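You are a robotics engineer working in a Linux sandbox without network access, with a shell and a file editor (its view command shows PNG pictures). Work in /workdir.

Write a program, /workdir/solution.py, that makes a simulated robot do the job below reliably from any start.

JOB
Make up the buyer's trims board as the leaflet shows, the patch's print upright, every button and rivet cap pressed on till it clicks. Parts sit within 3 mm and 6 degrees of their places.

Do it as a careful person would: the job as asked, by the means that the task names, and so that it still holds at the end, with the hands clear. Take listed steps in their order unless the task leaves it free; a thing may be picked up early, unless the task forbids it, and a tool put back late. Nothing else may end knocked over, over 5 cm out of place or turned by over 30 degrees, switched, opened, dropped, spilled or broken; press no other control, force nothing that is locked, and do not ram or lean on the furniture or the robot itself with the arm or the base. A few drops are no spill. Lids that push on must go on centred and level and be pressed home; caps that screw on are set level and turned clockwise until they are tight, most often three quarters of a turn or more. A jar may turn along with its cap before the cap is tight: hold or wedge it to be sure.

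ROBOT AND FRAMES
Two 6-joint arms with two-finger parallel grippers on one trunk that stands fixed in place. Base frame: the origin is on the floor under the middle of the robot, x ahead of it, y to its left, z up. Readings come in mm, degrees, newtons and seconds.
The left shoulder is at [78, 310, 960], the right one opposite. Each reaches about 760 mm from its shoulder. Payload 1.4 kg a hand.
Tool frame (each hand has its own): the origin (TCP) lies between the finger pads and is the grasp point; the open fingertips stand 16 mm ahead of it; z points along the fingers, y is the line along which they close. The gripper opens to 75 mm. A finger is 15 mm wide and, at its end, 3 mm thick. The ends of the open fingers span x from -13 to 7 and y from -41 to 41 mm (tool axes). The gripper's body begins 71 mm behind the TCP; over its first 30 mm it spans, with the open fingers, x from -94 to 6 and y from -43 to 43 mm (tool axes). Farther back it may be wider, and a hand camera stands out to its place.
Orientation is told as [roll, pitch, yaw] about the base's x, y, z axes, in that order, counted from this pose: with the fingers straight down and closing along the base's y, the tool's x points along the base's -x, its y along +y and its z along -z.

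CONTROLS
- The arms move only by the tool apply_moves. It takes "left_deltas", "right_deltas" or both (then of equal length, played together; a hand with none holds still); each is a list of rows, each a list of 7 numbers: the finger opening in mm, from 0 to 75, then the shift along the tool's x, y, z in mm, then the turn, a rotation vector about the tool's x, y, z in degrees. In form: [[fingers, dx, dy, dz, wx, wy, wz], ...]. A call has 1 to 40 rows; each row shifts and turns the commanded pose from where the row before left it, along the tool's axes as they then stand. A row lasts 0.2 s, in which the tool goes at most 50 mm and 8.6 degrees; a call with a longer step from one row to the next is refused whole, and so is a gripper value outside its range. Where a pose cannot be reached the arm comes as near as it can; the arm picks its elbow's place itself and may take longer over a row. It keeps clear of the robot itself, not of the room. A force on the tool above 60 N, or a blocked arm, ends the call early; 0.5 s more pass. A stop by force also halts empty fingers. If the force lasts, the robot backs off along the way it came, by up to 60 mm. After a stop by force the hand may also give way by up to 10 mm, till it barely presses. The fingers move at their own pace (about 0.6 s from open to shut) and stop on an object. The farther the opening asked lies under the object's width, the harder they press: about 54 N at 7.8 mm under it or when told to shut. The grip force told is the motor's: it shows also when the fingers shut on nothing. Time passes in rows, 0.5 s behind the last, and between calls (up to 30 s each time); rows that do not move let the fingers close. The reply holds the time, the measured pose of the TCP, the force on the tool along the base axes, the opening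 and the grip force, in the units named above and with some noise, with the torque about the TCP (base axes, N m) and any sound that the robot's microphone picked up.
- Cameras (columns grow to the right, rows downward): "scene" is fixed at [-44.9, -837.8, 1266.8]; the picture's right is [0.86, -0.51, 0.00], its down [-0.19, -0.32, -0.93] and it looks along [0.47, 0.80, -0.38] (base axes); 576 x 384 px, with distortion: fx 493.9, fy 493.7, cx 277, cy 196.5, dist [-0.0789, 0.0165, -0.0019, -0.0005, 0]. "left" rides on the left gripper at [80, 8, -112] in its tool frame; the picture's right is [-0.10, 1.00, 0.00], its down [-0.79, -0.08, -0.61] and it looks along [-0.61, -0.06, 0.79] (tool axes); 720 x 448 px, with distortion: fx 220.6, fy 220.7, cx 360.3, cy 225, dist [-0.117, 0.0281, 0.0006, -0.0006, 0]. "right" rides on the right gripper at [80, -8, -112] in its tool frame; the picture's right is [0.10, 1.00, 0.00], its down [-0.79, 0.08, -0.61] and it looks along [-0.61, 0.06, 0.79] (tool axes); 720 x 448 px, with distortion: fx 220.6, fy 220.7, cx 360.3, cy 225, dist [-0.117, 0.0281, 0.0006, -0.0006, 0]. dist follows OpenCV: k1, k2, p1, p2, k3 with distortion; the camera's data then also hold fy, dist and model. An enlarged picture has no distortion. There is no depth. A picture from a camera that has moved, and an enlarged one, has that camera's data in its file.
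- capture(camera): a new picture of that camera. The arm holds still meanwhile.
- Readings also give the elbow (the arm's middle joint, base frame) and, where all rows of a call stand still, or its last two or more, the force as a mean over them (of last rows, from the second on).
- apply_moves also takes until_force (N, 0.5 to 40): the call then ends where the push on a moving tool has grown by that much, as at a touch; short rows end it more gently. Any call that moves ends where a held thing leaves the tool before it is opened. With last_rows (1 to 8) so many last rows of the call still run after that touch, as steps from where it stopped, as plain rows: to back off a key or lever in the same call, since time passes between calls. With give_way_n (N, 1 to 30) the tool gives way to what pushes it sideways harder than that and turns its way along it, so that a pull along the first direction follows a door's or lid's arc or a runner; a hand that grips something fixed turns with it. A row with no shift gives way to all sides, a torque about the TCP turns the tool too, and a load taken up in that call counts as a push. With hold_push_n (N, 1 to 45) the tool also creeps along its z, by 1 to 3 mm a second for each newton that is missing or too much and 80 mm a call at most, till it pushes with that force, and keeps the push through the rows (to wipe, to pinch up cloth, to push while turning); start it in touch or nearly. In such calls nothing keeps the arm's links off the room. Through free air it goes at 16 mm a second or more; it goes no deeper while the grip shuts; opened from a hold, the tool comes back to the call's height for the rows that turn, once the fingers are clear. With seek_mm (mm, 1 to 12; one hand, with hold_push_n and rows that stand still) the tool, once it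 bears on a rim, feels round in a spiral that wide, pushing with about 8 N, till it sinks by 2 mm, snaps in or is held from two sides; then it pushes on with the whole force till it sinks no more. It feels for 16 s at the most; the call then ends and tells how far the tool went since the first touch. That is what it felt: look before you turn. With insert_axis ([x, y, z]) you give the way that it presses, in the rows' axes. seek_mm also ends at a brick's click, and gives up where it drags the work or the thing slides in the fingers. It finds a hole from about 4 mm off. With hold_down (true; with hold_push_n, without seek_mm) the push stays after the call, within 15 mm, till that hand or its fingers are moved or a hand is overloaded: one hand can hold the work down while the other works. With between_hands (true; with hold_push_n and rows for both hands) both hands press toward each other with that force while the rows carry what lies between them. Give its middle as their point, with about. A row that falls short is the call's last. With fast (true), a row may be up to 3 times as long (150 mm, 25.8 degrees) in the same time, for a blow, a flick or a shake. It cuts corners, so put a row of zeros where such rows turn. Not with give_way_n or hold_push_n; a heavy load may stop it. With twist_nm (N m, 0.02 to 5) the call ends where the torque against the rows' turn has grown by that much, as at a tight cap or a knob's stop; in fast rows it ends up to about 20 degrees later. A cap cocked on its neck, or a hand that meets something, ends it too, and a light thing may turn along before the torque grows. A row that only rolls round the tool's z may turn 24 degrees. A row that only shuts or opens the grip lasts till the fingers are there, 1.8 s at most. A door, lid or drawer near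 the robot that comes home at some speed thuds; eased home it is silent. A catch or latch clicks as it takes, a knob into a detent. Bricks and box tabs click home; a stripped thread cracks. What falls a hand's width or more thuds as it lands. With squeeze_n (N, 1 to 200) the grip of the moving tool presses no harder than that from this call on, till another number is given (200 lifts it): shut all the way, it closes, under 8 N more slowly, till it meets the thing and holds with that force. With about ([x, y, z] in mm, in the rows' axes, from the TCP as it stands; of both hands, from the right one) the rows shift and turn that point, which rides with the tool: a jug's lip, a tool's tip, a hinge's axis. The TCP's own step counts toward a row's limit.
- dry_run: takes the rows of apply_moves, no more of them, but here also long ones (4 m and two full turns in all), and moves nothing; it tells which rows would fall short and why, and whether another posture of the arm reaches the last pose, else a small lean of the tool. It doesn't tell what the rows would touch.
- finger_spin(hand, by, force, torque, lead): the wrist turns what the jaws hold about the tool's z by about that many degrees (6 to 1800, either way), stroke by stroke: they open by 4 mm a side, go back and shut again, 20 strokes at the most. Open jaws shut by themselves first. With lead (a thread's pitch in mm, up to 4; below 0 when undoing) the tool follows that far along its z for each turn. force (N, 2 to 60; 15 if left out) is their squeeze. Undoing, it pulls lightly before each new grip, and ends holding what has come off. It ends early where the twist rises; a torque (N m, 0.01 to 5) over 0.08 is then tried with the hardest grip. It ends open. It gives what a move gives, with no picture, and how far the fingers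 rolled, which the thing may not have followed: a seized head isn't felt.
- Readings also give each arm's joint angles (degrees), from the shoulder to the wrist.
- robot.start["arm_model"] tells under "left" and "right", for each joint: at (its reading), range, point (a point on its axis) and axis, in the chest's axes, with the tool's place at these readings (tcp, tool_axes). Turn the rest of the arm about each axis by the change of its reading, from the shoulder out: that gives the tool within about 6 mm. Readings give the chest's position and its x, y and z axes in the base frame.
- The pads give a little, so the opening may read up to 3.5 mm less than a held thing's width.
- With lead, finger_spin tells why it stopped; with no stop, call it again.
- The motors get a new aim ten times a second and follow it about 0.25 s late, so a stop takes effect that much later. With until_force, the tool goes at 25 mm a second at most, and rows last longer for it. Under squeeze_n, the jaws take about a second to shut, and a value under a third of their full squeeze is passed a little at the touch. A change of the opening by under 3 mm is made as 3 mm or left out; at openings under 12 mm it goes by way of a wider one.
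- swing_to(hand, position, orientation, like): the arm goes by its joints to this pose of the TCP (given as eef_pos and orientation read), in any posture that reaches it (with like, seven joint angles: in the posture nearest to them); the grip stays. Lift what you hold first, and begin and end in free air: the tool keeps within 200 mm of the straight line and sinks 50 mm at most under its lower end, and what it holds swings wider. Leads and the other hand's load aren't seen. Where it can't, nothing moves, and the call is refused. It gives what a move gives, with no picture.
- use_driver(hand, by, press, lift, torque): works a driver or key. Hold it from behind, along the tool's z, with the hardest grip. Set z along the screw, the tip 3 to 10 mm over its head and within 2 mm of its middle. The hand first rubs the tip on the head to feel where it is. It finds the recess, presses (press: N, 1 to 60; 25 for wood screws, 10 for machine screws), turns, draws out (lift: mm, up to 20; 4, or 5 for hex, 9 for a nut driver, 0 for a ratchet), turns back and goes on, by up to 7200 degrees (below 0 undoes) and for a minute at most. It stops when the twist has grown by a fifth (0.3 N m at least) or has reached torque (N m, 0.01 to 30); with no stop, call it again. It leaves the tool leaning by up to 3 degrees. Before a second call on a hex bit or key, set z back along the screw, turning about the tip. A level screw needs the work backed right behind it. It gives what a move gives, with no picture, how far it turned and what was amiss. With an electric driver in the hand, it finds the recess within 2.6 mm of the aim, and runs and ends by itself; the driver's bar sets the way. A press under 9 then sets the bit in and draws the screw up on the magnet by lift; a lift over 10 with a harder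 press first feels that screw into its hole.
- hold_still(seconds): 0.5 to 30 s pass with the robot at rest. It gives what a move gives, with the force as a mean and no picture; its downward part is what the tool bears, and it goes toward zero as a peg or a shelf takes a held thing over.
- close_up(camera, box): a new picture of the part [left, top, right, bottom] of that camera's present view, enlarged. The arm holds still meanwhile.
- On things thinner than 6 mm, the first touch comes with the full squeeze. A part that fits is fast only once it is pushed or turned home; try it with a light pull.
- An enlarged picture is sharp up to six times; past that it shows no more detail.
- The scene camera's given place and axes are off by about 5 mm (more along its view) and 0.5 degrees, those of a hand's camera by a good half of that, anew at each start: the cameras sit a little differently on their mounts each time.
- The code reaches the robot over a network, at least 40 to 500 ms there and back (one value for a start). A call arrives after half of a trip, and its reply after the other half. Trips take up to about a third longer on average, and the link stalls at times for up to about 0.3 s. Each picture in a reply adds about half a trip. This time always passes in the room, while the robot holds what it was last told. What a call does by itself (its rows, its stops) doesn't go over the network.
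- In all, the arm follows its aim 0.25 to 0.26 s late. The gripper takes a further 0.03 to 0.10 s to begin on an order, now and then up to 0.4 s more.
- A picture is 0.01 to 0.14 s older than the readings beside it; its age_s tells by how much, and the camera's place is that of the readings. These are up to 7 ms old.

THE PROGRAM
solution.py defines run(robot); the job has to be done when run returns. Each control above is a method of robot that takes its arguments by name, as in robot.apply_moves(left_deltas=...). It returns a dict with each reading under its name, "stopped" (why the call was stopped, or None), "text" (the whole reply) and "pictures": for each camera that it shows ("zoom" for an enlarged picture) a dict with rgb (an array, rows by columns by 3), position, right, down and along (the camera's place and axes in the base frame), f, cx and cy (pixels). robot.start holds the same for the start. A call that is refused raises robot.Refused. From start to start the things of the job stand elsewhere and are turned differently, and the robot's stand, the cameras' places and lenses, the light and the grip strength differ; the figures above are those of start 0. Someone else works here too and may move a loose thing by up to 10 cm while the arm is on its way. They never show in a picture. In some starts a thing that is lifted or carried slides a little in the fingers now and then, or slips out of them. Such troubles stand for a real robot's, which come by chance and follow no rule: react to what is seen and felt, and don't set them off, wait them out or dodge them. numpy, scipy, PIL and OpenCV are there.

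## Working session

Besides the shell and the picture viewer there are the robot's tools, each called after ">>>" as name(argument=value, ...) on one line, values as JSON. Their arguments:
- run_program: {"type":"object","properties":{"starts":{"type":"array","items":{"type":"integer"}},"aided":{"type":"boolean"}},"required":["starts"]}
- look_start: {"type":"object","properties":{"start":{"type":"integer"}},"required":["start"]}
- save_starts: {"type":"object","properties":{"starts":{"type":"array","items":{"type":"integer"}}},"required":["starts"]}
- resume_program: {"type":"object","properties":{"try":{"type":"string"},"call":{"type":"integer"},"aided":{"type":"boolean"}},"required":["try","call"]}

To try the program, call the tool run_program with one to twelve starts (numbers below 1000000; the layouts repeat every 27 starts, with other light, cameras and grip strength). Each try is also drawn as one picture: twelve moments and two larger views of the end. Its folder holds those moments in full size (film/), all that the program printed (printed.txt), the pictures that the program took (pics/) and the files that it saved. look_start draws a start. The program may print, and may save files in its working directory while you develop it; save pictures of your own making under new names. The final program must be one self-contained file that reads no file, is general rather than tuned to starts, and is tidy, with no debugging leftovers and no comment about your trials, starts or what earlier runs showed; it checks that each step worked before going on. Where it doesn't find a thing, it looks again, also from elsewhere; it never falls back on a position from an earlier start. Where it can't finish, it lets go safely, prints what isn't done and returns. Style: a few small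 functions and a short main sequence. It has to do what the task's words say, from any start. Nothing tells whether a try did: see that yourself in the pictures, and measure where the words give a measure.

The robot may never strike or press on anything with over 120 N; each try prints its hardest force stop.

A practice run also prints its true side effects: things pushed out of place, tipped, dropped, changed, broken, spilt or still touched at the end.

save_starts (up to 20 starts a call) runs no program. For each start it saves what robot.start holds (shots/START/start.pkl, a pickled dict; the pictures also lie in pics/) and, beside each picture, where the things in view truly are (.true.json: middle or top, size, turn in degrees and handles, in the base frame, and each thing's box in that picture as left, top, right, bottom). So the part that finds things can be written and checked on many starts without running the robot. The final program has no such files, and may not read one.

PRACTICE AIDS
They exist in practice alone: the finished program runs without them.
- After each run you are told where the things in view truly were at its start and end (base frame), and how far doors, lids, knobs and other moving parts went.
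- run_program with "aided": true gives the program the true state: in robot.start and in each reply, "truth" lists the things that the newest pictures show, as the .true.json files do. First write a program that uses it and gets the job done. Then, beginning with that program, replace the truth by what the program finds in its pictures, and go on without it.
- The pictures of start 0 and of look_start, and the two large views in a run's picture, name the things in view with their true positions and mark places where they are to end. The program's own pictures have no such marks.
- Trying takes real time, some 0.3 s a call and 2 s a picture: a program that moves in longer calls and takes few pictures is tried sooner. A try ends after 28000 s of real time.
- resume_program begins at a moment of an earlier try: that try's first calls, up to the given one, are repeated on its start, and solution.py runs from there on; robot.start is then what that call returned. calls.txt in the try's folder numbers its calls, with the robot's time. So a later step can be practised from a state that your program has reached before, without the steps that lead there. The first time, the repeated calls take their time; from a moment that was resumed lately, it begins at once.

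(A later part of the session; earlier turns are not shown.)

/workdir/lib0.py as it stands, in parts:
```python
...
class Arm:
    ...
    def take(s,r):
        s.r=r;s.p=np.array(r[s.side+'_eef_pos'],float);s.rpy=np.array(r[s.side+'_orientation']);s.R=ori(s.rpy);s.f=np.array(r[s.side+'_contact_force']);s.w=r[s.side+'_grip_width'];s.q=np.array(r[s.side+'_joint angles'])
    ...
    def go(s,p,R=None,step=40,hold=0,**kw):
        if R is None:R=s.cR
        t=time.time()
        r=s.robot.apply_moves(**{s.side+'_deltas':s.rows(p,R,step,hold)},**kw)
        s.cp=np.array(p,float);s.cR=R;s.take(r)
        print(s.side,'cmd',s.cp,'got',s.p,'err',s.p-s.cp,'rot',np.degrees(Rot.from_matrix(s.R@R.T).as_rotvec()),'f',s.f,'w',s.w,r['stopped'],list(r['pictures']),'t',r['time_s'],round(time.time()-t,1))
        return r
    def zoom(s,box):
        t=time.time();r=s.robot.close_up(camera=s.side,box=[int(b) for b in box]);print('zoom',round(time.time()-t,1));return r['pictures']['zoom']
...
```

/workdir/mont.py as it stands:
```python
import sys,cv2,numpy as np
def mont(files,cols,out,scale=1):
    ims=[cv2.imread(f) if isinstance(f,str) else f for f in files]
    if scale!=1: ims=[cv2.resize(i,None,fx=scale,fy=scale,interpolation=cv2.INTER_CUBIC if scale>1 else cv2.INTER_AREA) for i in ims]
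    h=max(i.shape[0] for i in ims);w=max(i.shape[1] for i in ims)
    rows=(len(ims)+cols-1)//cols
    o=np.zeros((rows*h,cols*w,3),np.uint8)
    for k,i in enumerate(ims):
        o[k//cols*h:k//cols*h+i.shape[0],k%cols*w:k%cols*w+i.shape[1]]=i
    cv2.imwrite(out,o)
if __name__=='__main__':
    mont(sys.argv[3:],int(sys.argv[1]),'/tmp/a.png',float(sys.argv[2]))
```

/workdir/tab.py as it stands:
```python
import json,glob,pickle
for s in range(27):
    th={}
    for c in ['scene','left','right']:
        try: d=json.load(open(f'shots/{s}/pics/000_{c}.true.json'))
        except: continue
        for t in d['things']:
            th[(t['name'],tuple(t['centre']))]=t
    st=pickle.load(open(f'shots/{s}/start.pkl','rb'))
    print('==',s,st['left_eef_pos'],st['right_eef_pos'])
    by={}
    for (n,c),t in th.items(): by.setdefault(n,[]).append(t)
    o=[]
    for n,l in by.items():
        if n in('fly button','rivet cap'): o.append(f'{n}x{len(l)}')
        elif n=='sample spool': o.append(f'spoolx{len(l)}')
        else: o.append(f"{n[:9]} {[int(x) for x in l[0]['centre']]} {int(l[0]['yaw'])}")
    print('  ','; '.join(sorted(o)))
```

View /tmp/a.png

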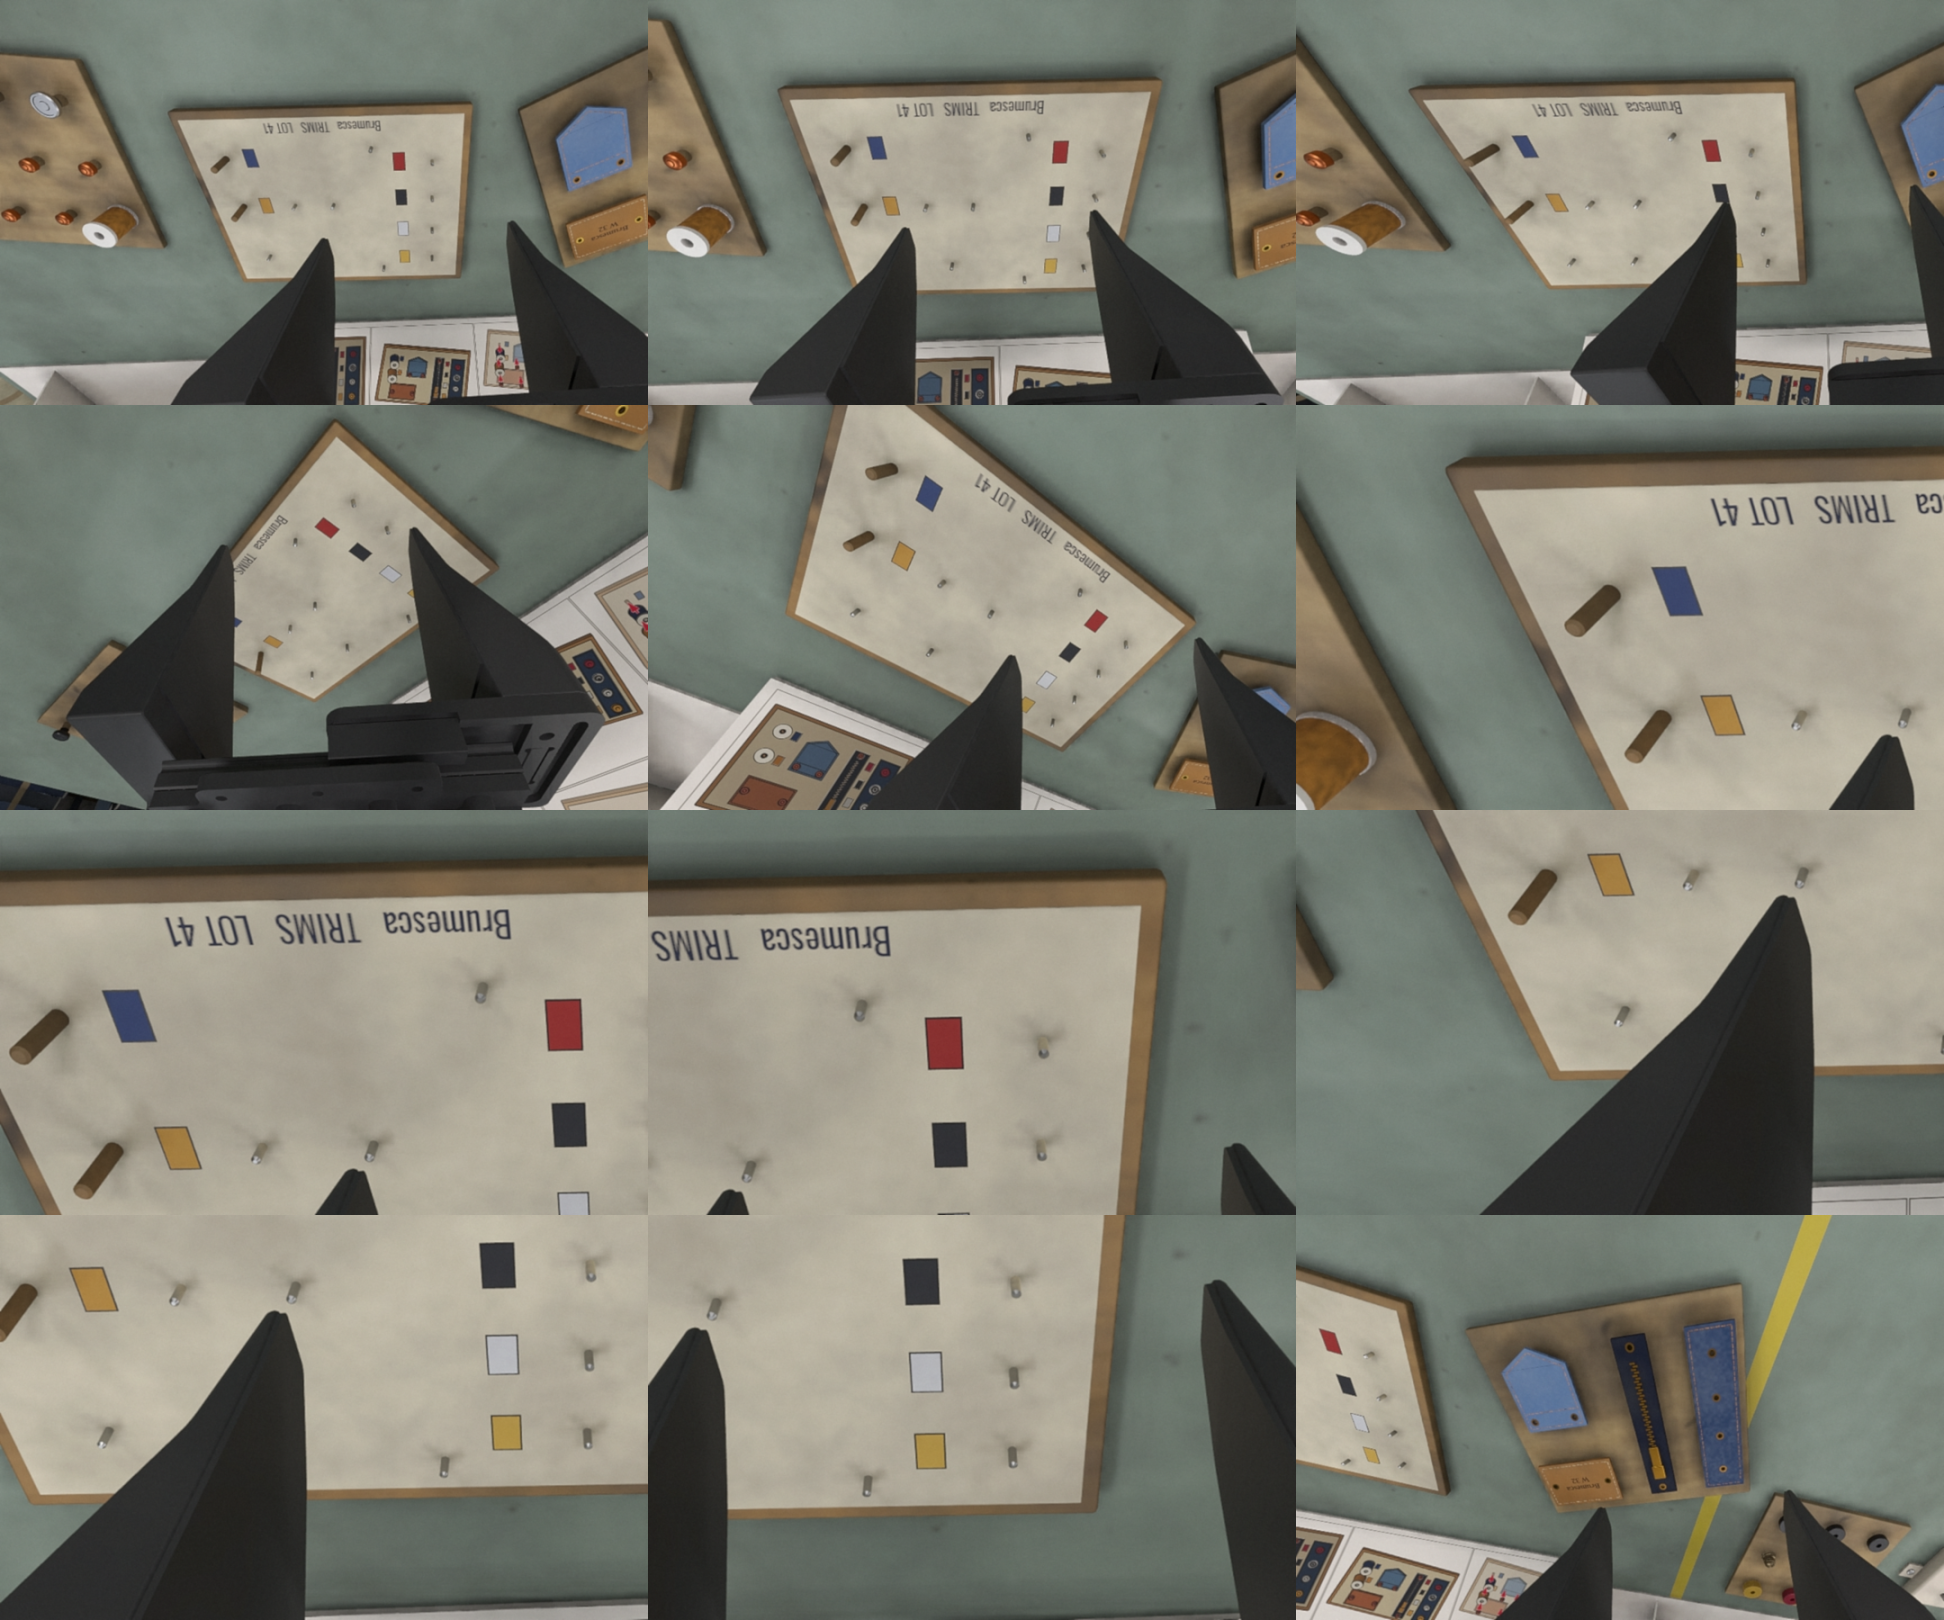

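```bash
cd /workdir; d=runs/006_start0; python3 mont.py 3 0.9 $(ls $d/pics/*zoom.png | tail -11) $d/pics/022_left.png
```

```text
(no output)
```

View /tmp/a.png

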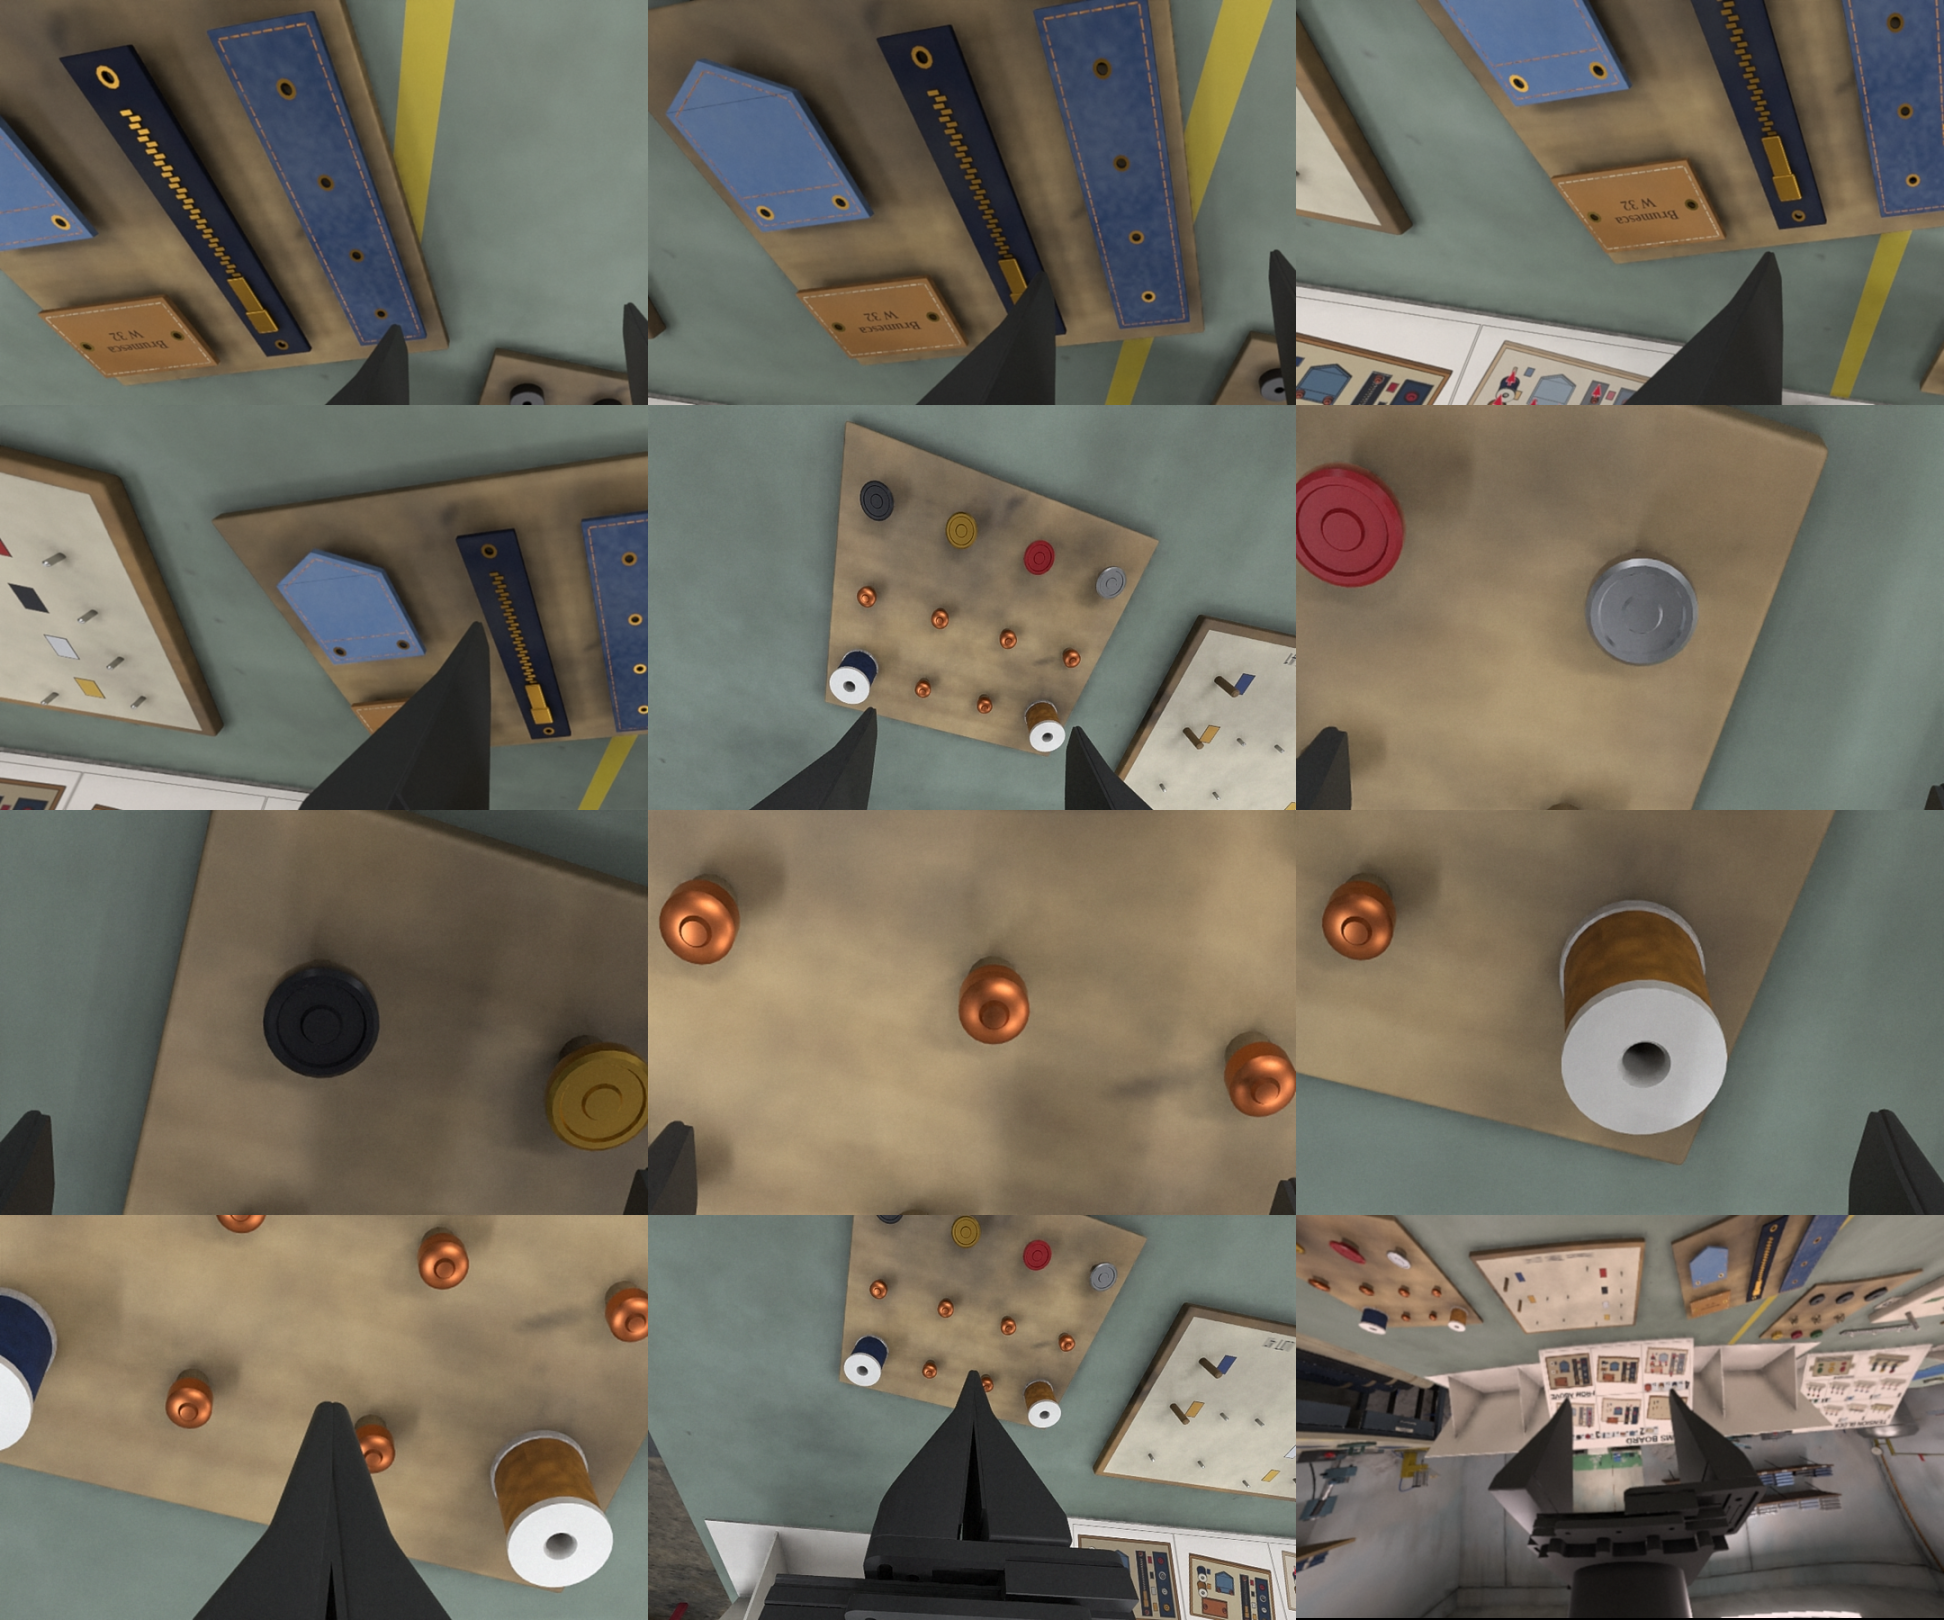

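```bash
cd /workdir; cat > dev.py <<'E'
import numpy as np, cv2, json, glob
from scipy.spatial.transform import Rotation as Rot
np.set_printoptions(precision=2,suppress=True,linewidth=200)
def load(path):
    d=json.load(open(path.replace('.png','.json')))
    d={k:(np.array(v) if isinstance(v,list) else v) for k,v in d.items()}
    d['rgb']=cv2.imread(path)[:,:,::-1].copy();return d
def Kof(p): return np.array([[p['f'],0,p['cx']],[0,p.get('fy',p['f']),p['cy']],[0,0,1]])
def proj(p,P):
    Rc=np.array([p['right'],p['down'],p['along']]);X=(np.asarray(P,float)-p['position'])@Rc.T
    return projc(p,X)
def projc(p,X):
    x=X[...,0]/X[...,2];y=X[...,1]/X[...,2]
    if 'dist' in p:
        k1,k2,p1,p2,k3=p['dist'];r=x*x+y*y;g=1+k1*r+k2*r*r+k3*r**3
        x,y=x*g+2*p1*x*y+p2*(r+2*x*x),y*g+p1*(r+2*y*y)+2*p2*x*y
    return np.stack([p['f']*x+p['cx'],p.get('fy',p['f'])*y+p['cy']],-1)
def rect(p,R,t,xr,yr,s,z=0):
    xs=np.arange(xr[0],xr[1]+1e-6,1/s);ys=np.arange(yr[1],yr[0]-1e-6,-1/s)
    X,Y=np.meshgrid(xs,ys);P=np.stack([X,Y,np.full_like(X,z)],-1)@R.T+t
    uv=projc(p,P).astype(np.float32)
    return cv2.remap(p['rgb'],uv[...,0],uv[...,1],cv2.INTER_CUBIC)
def grid(im,xr,yr,s,step=10):
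    im=im.copy()
    for x in range(int(np.ceil(xr[0]/step))*step,int(xr[1])+1,step):
        u=int(round((x-xr[0])*s));im[:,u]=im[:,u]*0.7+np.array([0,0,70]);cv2.putText(im,str(x),(u+2,12),0,0.4,(255,0,0))
    for y in range(int(np.ceil(yr[0]/step))*step,int(yr[1])+1,step):
        v=int(round((yr[1]-y)*s));im[v]=im[v]*0.7+np.array([0,0,70]);cv2.putText(im,str(y),(2,v-2),0,0.4,(255,0,0))
    return im
def save(f,im): cv2.imwrite(f,im[:,:,::-1])
E
cat > t1.py <<'E'
from dev import *
p=load('runs/006_start0/pics/002_zoom.png')
# card corners
uv=np.array([[175,112],[465,112],[457,274],[247,278]])/0.9
g=cv2.cvtColor(p['rgb'],cv2.COLOR_RGB2GRAY)
m=(g>150).astype(np.uint8)
save('/tmp/b.png',cv2.resize(p['rgb'][90:330,170:540],None,fx=4,fy=4,interpolation=cv2.INTER_CUBIC))
E
python3 t1.py
```

```text
(no output)
```

View /tmp/b.png

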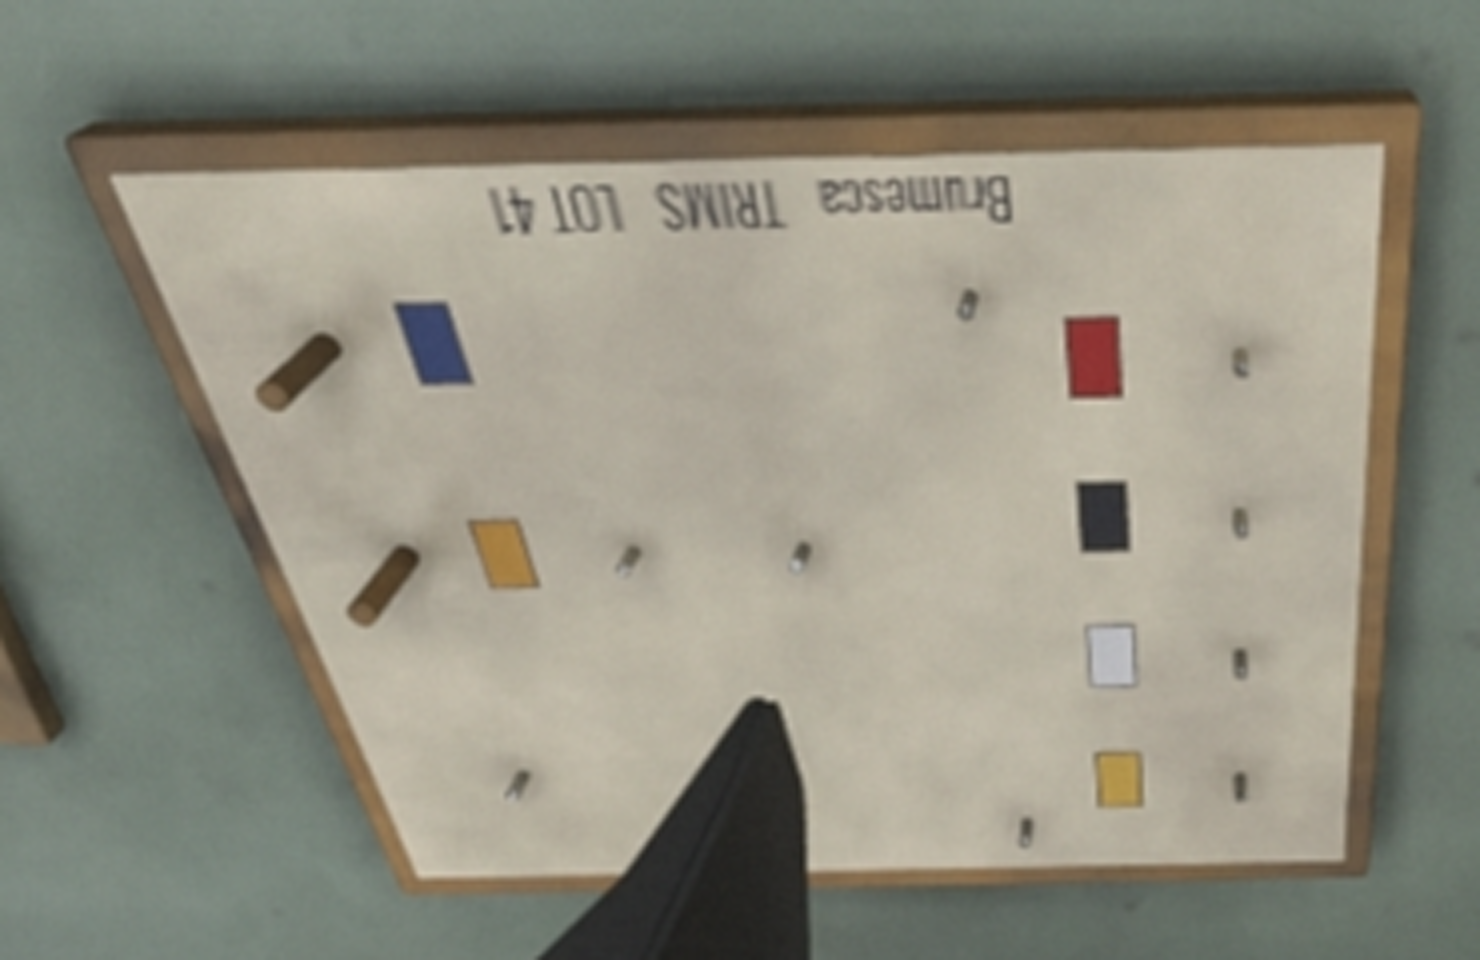

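```bash
cd /workdir; cat > t1.py <<'E'
from dev import *
from scipy.optimize import least_squares
p=load('runs/006_start0/pics/002_zoom.png')
f=lambda a:(np.array(a)+0.5)/4-0.5+[170,90]
card=f([(110,175),(1384,144),(1344,860),(416,878)]);outer=f([(68,140),(1421,102),(1367,874),(404,894)])
sg=np.array([[1,-1,0],[-1,-1,0],[-1,1,0],[1,1,0.]])
ok,r,t=cv2.solvePnP(sg*[128,95,0],outer,Kof(p),None)
def res(x):
    R=Rot.from_rotvec(x[:3]).as_matrix()
    return np.r_[(projc(p,(sg*[128,95,0]-[0,0,.5])@R.T+x[3:6])-outer).ravel(),(projc(p,(sg*[x[6],x[7],0])@R.T+x[3:6])-card).ravel()]
s=least_squares(res,np.r_[r.ravel(),t.ravel(),122,89]);print(s.x,s.fun)
R=Rot.from_rotvec(s.x[:3]).as_matrix();t=s.x[3:6]
Rc=np.array([p['right'],p['down'],p['along']]).T
print(Rc@t+p['position'],Rot.from_matrix(Rc@R).as_euler('xyz',degrees=True))
np.save('/tmp/pose002.npy',s.x[:6])
save('/tmp/b.png',grid(rect(p,R,t,(-135,135),(-100,100),6),(-135,135),(-100,100),6))
E
python3 t1.py
```

```text
[ -0.04  -2.96  -1.06 -81.85 -64.42 355.12 122.14  88.39] [-0.51 -0.46 -0.62  0.55 -0.26  0.4   0.17  0.47  0.31 -0.07  0.39 -0.25  0.28 -0.48  0.41 -0.07]
[539.44  95.32 749.1 ] [ -0.81  -0.41 -94.44]
```

View /tmp/b.png

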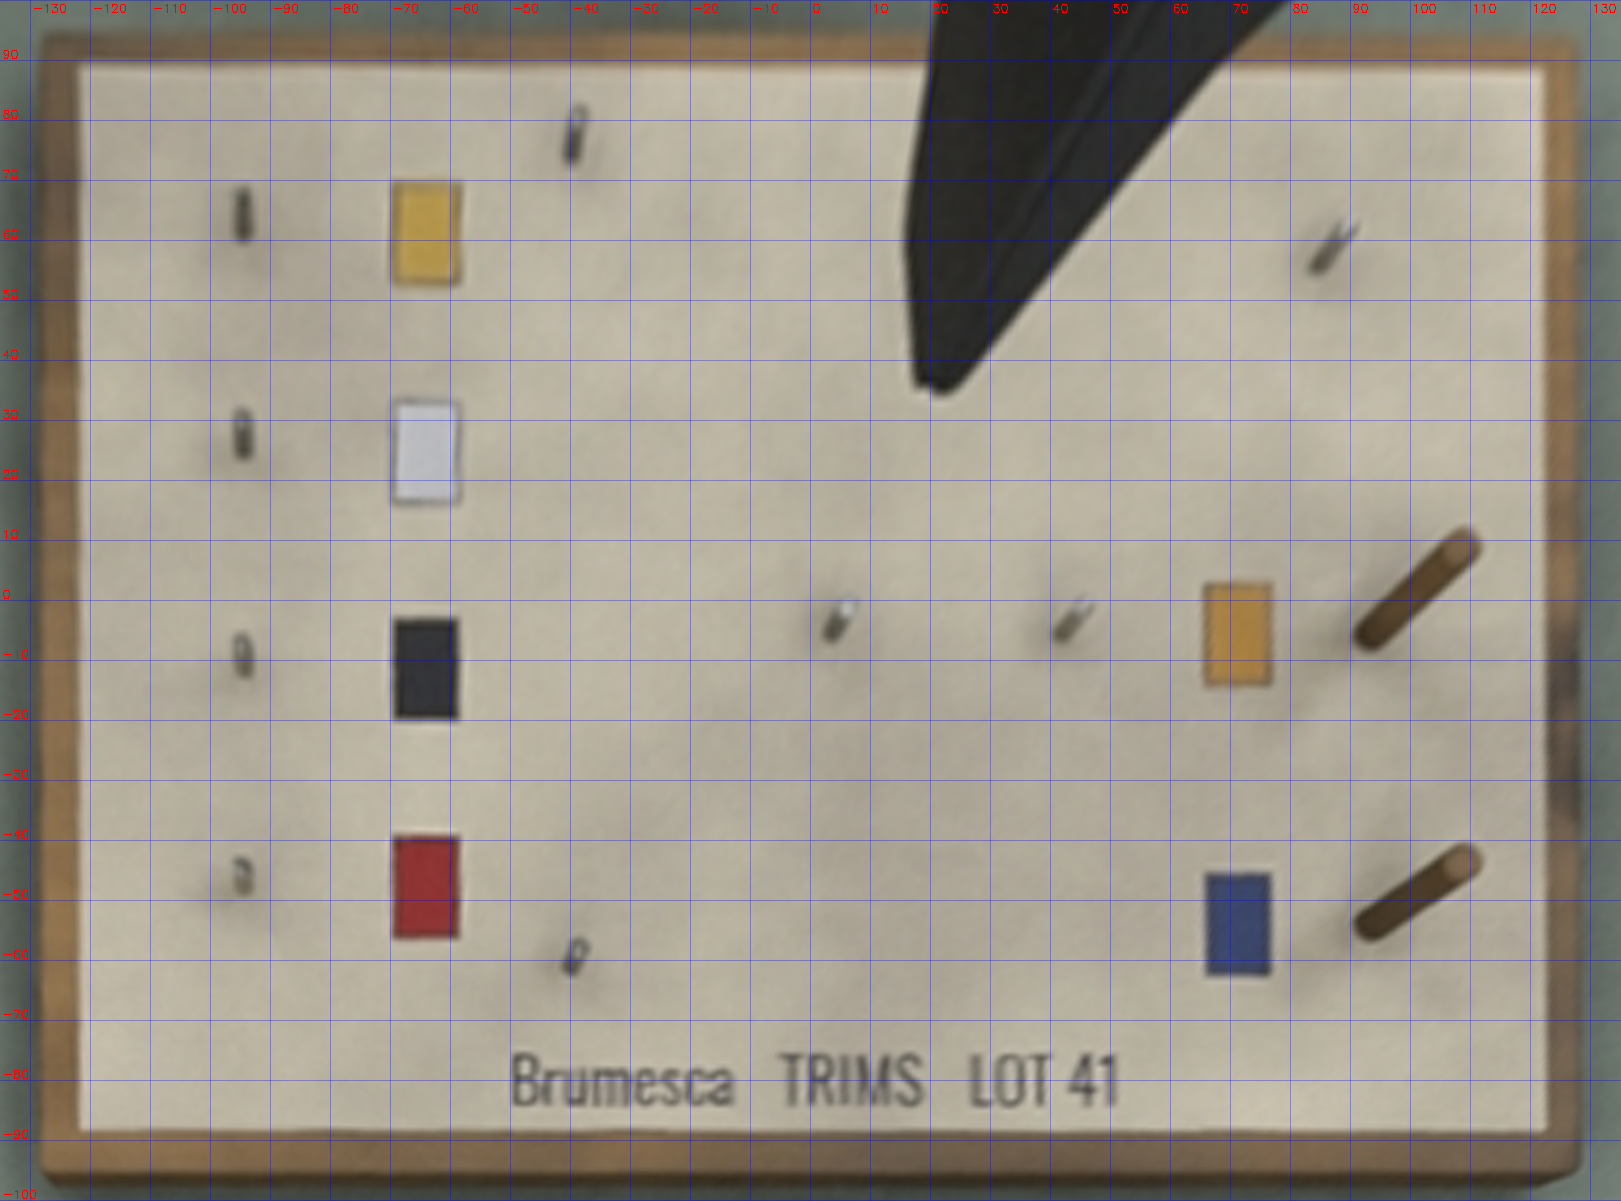

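```bash
cd /workdir; cat > kin.py <<'E'
import numpy as np, pickle, json
from scipy.spatial.transform import Rotation as Rot
np.set_printoptions(precision=2,suppress=True,linewidth=200)
R0=np.diag([-1.,1,-1])
def ori(rpy): return Rot.from_euler('xyz',rpy,degrees=True).as_matrix()@R0
def rv(v): return Rot.from_rotvec(v).as_matrix()
class Kin:
    def __init__(s,start,side):
        m=start['arm_model'][side];k=[0,1,3,4,5,6]
        C=np.array(start['chest axes']).T;o=np.array(start['chest position'])
        s.q0=np.array(m['at'])[k];s.lim=np.array(m['range'])[k]
        s.pt=np.array(m['point'])[k]@C.T+o;s.ax=np.array(m['axis'])[k]@C.T
        s.ax/=np.linalg.norm(s.ax,axis=1)[:,None]
        s.p0=C@m['tcp']+o;s.R0=C@np.array(m['tool_axes']).T
    def fk(s,q,jac=False):
        R=np.eye(3);t=np.zeros(3);P=[];A=[]
        Rs=Rot.from_rotvec(s.ax*np.radians(q-s.q0)[:,None]).as_matrix()
        for Rj,pt,ax in zip(Rs,s.pt,s.ax):
            P.append(R@pt+t);A.append(R@ax)
            t=t+R@(pt-Rj@pt);R=R@Rj
        p=R@s.p0+t
        if jac: return p,R@s.R0,np.vstack([np.cross(A,p-np.array(P)).T*np.pi/180,np.array(A).T]),np.array(P)
        return p,R@s.R0
if __name__=='__main__':
    for n in (0,1,2,11):
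        st=pickle.load(open(f'shots/{n}/start.pkl','rb'))
        for side in('left','right'):
            K=Kin(st,side)
            p,R,J,P=K.fk(np.array([0,0,90,90,90,0.]),True)
            print(side,p,R.ravel());print(P.ravel())
    st=pickle.load(open(f'shots/0/start.pkl','rb'));K=Kin(st,'left')
    print(K.fk(np.array([23.7, 33.9, 78.2, 67.5, 89.9, 23.6])),[398.9, 131.9, 901.8])
E
python3 kin.py; python3 - <<'E'
import json
S=set()
for s in range(27):
    for c in ['scene','left','right']:
        for t in json.load(open(f'/workdir/shots/{s}/pics/000_{c}.true.json'))['things']:
            S.add((t['name'],tuple(t['size'])))
for x in sorted(S):print(x)
E
```

```text
left [ 281.16  299.91 1043.57] [-1.  0. -0.  0.  1.  0. -0. -0. -1.]
[  60.16  299.89  919.     80.21  299.88  959.9    80.18  299.82 1223.88  325.21  299.83 1283.85  364.7   299.81 1209.85  325.16  299.91 1174.55]
right [ 281.04 -300.1  1043.58] [-1.  0. -0.  0.  1.  0.  0. -0. -1.]
[  60.04 -300.11  919.     80.06 -300.09  959.9    80.05 -300.05 1223.91  325.02 -300.15 1283.93  364.46 -300.18 1209.87  325.05 -300.17 1174.62]
left [ 281.    299.97 1043.61] [-1.  0. -0.  0.  1.  0.  0.  0. -1.]
[  60.    300.    919.     80.    299.91  959.9    80.01  300.   1223.95  325.02  300.02 1283.86  364.46  299.98 1209.84  324.99  299.96 1174.55]
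right [ 281.02 -300.01 1043.65] [-1. -0. -0. -0.  1.  0.  0.  0. -1.]
[  60.   -300.    919.     79.96 -299.96  959.9    79.97 -299.99 1223.95  325.   -299.93 1283.95  364.46 -299.96 1209.92  325.04 -299.96 1174.65]
left [ 281.04  299.87 1043.72] [-1.  0.  0.  0.  1. -0. -0. -0. -1.]
[  59.99  299.98  919.1    79.94  299.94  960.     80.04  299.95 1224.07  325.01  299.85 1283.96  364.5   299.89 1210.04  325.02  299.93 1174.66]
right [ 280.73 -300.04 1043.7 ] [-1.  0. -0.  0.  1.  0.  0.  0. -1.]
[  59.81 -300.02  919.1    79.82 -299.94  960.     79.79 -300.   1223.97  324.79 -300.05 1284.    364.29 -300.07 1209.95  324.76 -300.09 1174.7 ]
left [ 281.09  299.9  1043.75] [-1.  0.  0.  0.  1.  0. -0.  0. -1.]
[  60.09  299.98  919.1    80.06  299.96  960.     80.06  299.97 1223.95  325.07  299.85 1284.04  364.58  299.95 1209.99  325.13  299.88 1174.74]
right [ 280.94 -300.07 1043.75] [-1.  0. -0.  0.  1. -0.  0. -0. -1.]
[  59.91 -300.02  919.1    79.9  -300.04  960.     79.99 -299.96 1224.    324.94 -300.11 1284.05  364.41 -300.09 1210.    324.92 -300.03 1174.74]
(array([399.23, 131.49, 901.88]), array([[-1.  ,  0.  ,  0.01],
       [ 0.  ,  1.  , -0.  ],
       [-0.01, -0.  , -1.  ]])) [398.9, 131.9, 901.8]
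('button fly sample', (40.0, 150.0, 4.0))
('fly button', (19.0, 19.0, 11.0))
('leaflet', (420.0, 193.0, 265.0))
('pocket sample', (56.0, 69.0, 4.0))
('rivet board', (200.0, 180.0, 20.0))
('rivet cap', (12.0, 12.0, 8.0))
('sample rest', (225.0, 190.0, 17.0))
('sample spool', (27.0, 27.0, 36.0))
('seat bush', (24.0, 24.0, 9.0))
('trims board', (256.0, 190.0, 38.0))
('waistband patch', (75.0, 50.0, 4.0))
('zip sample', (28.0, 150.0, 8.0))
```

```bash
cd /workdir; cat > reach.py <<'E'
from kin import *
def Rz(a):
    a=np.radians(a);return np.array([[np.cos(a),-np.sin(a),0],[np.sin(a),np.cos(a),0],[0,0,1]])
def ik(side,p,R):
    w=p+R@[-44,0,-166.3]-[60,300 if side=='left' else -300,960]
    az=np.arctan2(w[1],w[0]);M=Rz(-np.degrees(az))@R;z=M[:,2]
    pit=np.arctan2(-z[0],-z[2]) # >0 backward
    r=np.hypot(w[0],w[1])-20+74*np.sin(pit);h=w[2]+74*np.cos(pit)
    d=np.hypot(r,h)
    a6=np.array([np.cos(pit),0,-np.sin(pit)])
    q7=np.degrees(np.arctan2(M[:,1]@a6*-1,-M[:,0]@a6))
    L1,L2=264,252.2
    c=np.clip((L1**2+L2**2-d*d)/(2*L1*L2),-1,1);q4=193.8-np.degrees(np.arccos(c))
    q2=90-np.degrees(np.arctan2(h,r))-np.degrees(np.arccos(np.clip((L1**2+d*d-L2**2)/(2*L1*d),-1,1)))
    q5=180+np.degrees(pit)-q2-q4
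    return d,q2,q4,q5,np.degrees(np.arcsin(z[1])),q7
def margin(side,p,yaw,tilt):
    R=ori([0,-tilt,yaw]);p=np.array(p,float)-R[:,2]*12
    d,q2,q4,q5,q6,q7=ik(side,p,R)
    return min(508-d,(86-q5)*3,(114-abs(q7))*3,(116-q2)*3)
def layout(s):
    th={}
    for c in ['scene','left','right']:
        for t in json.load(open(f'shots/{s}/pics/000_{c}.true.json'))['things']:
            th[(t['name'],tuple(t['centre']))]=t
    by={}
    for (n,c),t in th.items(): by.setdefault(n,[]).append(t)
    return by
if __name__=='__main__':
    print(ik('left',np.array([398.9, 131.9, 901.8]),ori([-0.2, -0.3, -0.1])))
    print(ik('left',np.array([458.6,207.5,890.3]),ori([0.3, 0.5, -50])))
    print(ik('right',np.array([513.5,-134.4,841.7]),ori([0.5, -0.7, 0])))
    S={'button fly sample':((-94.5,1),90,30),'zip sample':((-39.7,6),90,30),'waistband patch':((56,55.5),0,15),'pocket sample':((22.7,-31),90,10)}
    T=np.arange(-15,41,5)
    for s in range(27):
        by=layout(s);B=by['trims board'][0];o=[]
        for n,(c,a,off) in S.items():
            t=by[n][0];P=np.array(t['centre']);Q=np.array(B['centre'])+Rz(B['yaw'])@[*c,-4]
            best=(-999,);bp=-999;bq=-999;br=-999
            for fl in(0,180):
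                for tl in T:
                  for u in (-off,0,off):
                    yp=t['yaw']+a+fl;yq=B['yaw']+a+fl
                    mp=margin('left',P+Rz(yp)@[u,0,0],yp,tl);mq=margin('left',Q+Rz(yq)@[u,0,0],yq,tl);mr=margin('right',Q+Rz(yq)@[u,0,0],yq,tl)
                    bp=max(bp,mp);bq=max(bq,mq);br=max(br,mr)
                    best=max(best,(min(mp,mq),tl))
            o.append(f"{n[:5]} {'ok ' if best[0]>0 else 'NO '}{best[0]:4.0f} (pick{bp:4.0f} L{bq:4.0f} R{br:4.0f})")
        print(f"{s:2d} {B['yaw']:5.0f}",' | '.join(o))
E
python3 reach.py
```

```text
(np.float64(436.60776559609315), np.float64(33.89295049401112), np.float64(78.30097510405653), np.float64(67.45111088066108), np.float64(-0.06325017160282849), np.float64(23.586531165522523))
(np.float64(458.93427108018267), np.float64(41.653087381982004), np.float64(68.30396880653389), np.float64(70.29583228781324), np.float64(0.5254016810680048), np.float64(-33.33390970747517))
(np.float64(515.6522803467752), np.float64(73.67601677414126), np.float64(19.08067910256929), np.float64(86.42158355193689), np.float64(0.25449421311682), np.float64(-18.32892799039498))
 0   -95 butto ok  182 (pick 216 L 182 R -70) | zip s ok  163 (pick 215 L 163 R -25) | waist NO  -26 (pick   9 L -26 R -20) | pocke ok  154 (pick 214 L 154 R  36)
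 1   161 butto NO   -2 (pick 169 L  -2 R  59) | zip s ok   53 (pick 186 L  53 R  99) | waist NO  -21 (pick -21 L 259 R  92) | pocke ok   89 (pick 213 L 104 R  87)
 2   163 butto ok   42 (pick 271 L  42 R  70) | zip s ok   95 (pick 286 L  95 R 109) | waist ok   94 (pick  94 L 277 R  87) | pocke ok  119 (pick 298 L 130 R  92)
 3   -93 butto ok   73 (pick 196 L  73 R  23) | zip s ok   39 (pick 187 L  39 R  56) | waist NO -118 (pick -10 L-118 R -44) | pocke ok   13 (pick 179 L  13 R 107)
 4   -87 butto ok  137 (pick 137 L 288 R-112) | zip s ok  168 (pick 168 L 284 R -64) | waist ok   51 (pick 208 L 102 R -17) | pocke ok  173 (pick 181 L 282 R  -0)
 5   -78 butto ok  207 (pick 301 L 207 R  38) | zip s ok  163 (pick 297 L 163 R  70) | waist ok   34 (pick 113 L  34 R -33) | pocke ok  122 (pick 264 L 122 R 121)
 6   147 butto NO  -94 (pick 124 L -93 R  52) | zip s NO  -39 (pick 168 L -39 R  87) | waist ok   36 (pick  36 L 201 R  48) | pocke ok   23 (pick 231 L  24 R  64)
 7   -95 butto ok  154 (pick 154 L 191 R -63) | zip s ok  167 (pick 167 L 172 R -17) | waist NO  -42 (pick -42 L -16 R  -9) | pocke ok  162 (pick 190 L 162 R  45)
 8   167 butto ok   34 (pick 129 L  34 R  38) | zip s ok   90 (pick 166 L  90 R  80) | waist ok   15 (pick  15 L 271 R  85) | pocke ok  100 (pick 224 L 125 R  70)
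 9    79 butto NO  -40 (pick 203 L 127 R 215) | zip s NO  -49 (pick 207 L 177 R 193) | waist NO   -3 (pick  -1 L 182 R 236) | pocke NO  -78 (pick 215 L 190 R 166)
10  -105 butto ok  103 (pick 103 L 123 R  -8) | zip s ok  103 (pick 129 L 103 R  39) | waist NO  -87 (pick -59 L -84 R  43) | pocke ok   93 (pick 171 L  93 R 101)
11  -176 butto ok   57 (pick 185 L  57 R -23) | zip s ok  111 (pick 171 L 111 R  29) | waist NO  -25 (pick -19 L 204 R 146) | pocke ok  139 (pick 155 L 151 R  55)
12   -97 butto ok   34 (pick  34 L  57 R  72) | zip s ok   21 (pick  83 L  21 R 106) | waist NO -131 (pick   5 L-131 R  -3) | pocke NO   -7 (pick 153 L  -7 R 156)
13   -87 butto ok   81 (pick  81 L 229 R -32) | zip s ok  143 (pick 143 L 199 R  10) | waist ok    9 (pick 178 L  29 R -16) | pocke ok  171 (pick 185 L 176 R  70)
14    89 butto NO  -96 (pick  91 L  -4 R 165) | zip s NO  -80 (pick 111 L  41 R 140) | waist NO  -89 (pick -89 L  81 R  72) | pocke NO  -94 (pick 146 L  42 R  58)
15   164 butto ok   29 (pick  75 L  30 R  64) | zip s ok   80 (pick 116 L  85 R 105) | waist NO   -9 (pick  -9 L 271 R  99) | pocke ok   89 (pick 178 L 122 R  93)
16   -88 butto ok  135 (pick 135 L 254 R  33) | zip s ok  157 (pick 157 L 217 R  78) | waist NO  -41 (pick -41 L  65 R  54) | pocke ok  182 (pick 194 L 182 R 138)
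17   175 butto ok   43 (pick 202 L  43 R   6) | zip s ok   98 (pick 232 L  98 R  53) | waist ok   45 (pick  45 L 246 R 109) | pocke ok  128 (pick 272 L 132 R  59)
18    13 butto NO  -38 (pick 118 L 213 R 120) | zip s NO  -16 (pick 168 L 190 R  69) | waist ok   24 (pick  89 L 237 R -21) | pocke NO   -6 (pick 245 L 167 R  18)
19   170 butto ok  116 (pick 226 L 116 R  93) | zip s ok  131 (pick 254 L 144 R 132) | waist ok   57 (pick  57 L 243 R 107) | pocke ok  132 (pick 285 L 155 R 115)
20    13 butto NO  -85 (pick 284 L 216 R 159) | zip s NO  -64 (pick 285 L 181 R 121) | waist ok   87 (pick  87 L 132 R  94) | pocke NO  -63 (pick 277 L  96 R  62)
21   162 butto ok   49 (pick 248 L  49 R  86) | zip s ok  100 (pick 283 L 100 R 123) | waist ok  114 (pick 130 L 276 R  92) | pocke ok  128 (pick 318 L 132 R 104)
22    -5 butto ok   25 (pick 142 L 142 R  93) | zip s ok   40 (pick 196 L 113 R  50) | waist ok    2 (pick 120 L 157 R -81) | pocke ok   51 (pick 251 L  56 R  13)
23   -95 butto ok  154 (pick 154 L 187 R -99) | zip s ok  173 (pick 187 L 173 R -53) | waist NO  -25 (pick  13 L -23 R -35) | pocke ok  169 (pick 237 L 169 R   9)
24    22 butto NO -106 (pick 280 L 236 R 130) | zip s NO  -82 (pick 275 L 206 R  79) | waist ok   95 (pick  95 L 147 R  73) | pocke NO  -77 (pick 251 L 121 R  17)
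25    -9 butto ok   42 (pick 204 L 152 R 146) | zip s ok   55 (pick 238 L 126 R 107) | waist ok   21 (pick 135 L 177 R -37) | pocke ok   46 (pick 267 L  78 R  73)
26    -9 butto ok   52 (pick 233 L 169 R 151) | zip s ok   60 (pick 265 L 148 R 117) | waist ok   53 (pick 115 L 229 R -42) | pocke ok   54 (pick 298 L 119 R  91)
```

```bash
cd /workdir
cat > main0.py <<'E'
def run(robot):
    L=Arm(robot,'left');Rr=Arm(robot,'right')
    r=robot.dry_run(left_deltas=[[75,-400,0,100,0,0,0]]);print(r['text']);print(r.keys())
    sc=robot.start['pictures']['scene']
    def sz(P,m=6):
        Rc=np.array([sc['right'],sc['down'],sc['along']]);X=Rc@(np.array(P)-sc['position'])
        uv=cv2.projectPoints(X[None],np.zeros(3),np.zeros(3),np.array([[sc['f'],0,sc['cx']],[0,sc['fy'],sc['cy']],[0,0,1]]),sc['dist'])[0].ravel()
        robot.close_up(camera='scene',box=[int(uv[0]-288/m),int(uv[1]-192/m),int(uv[0]+288/m),int(uv[1]+192/m)])
    P=[230,640,960]
    for y in (28,73,118):
        r=robot.swing_to(hand='left',position=P,orientation=[0,0,y]);L.take(r);print(r['text'][:300]);L.cp=np.array(P,float);L.cR=ori([0,0,y])
        sz(L.p+[0,0,10]);sz(L.p+[0,0,60],2.2)
    for g in (75,50,19,0):
        L.g=g;L.go(L.cp,hold=5)
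        L.zoom([270,150,450,262])
    sz(L.p+[0,0,10])
E
cat lib0.py main0.py > solution.py
```

```text
(no output)
```

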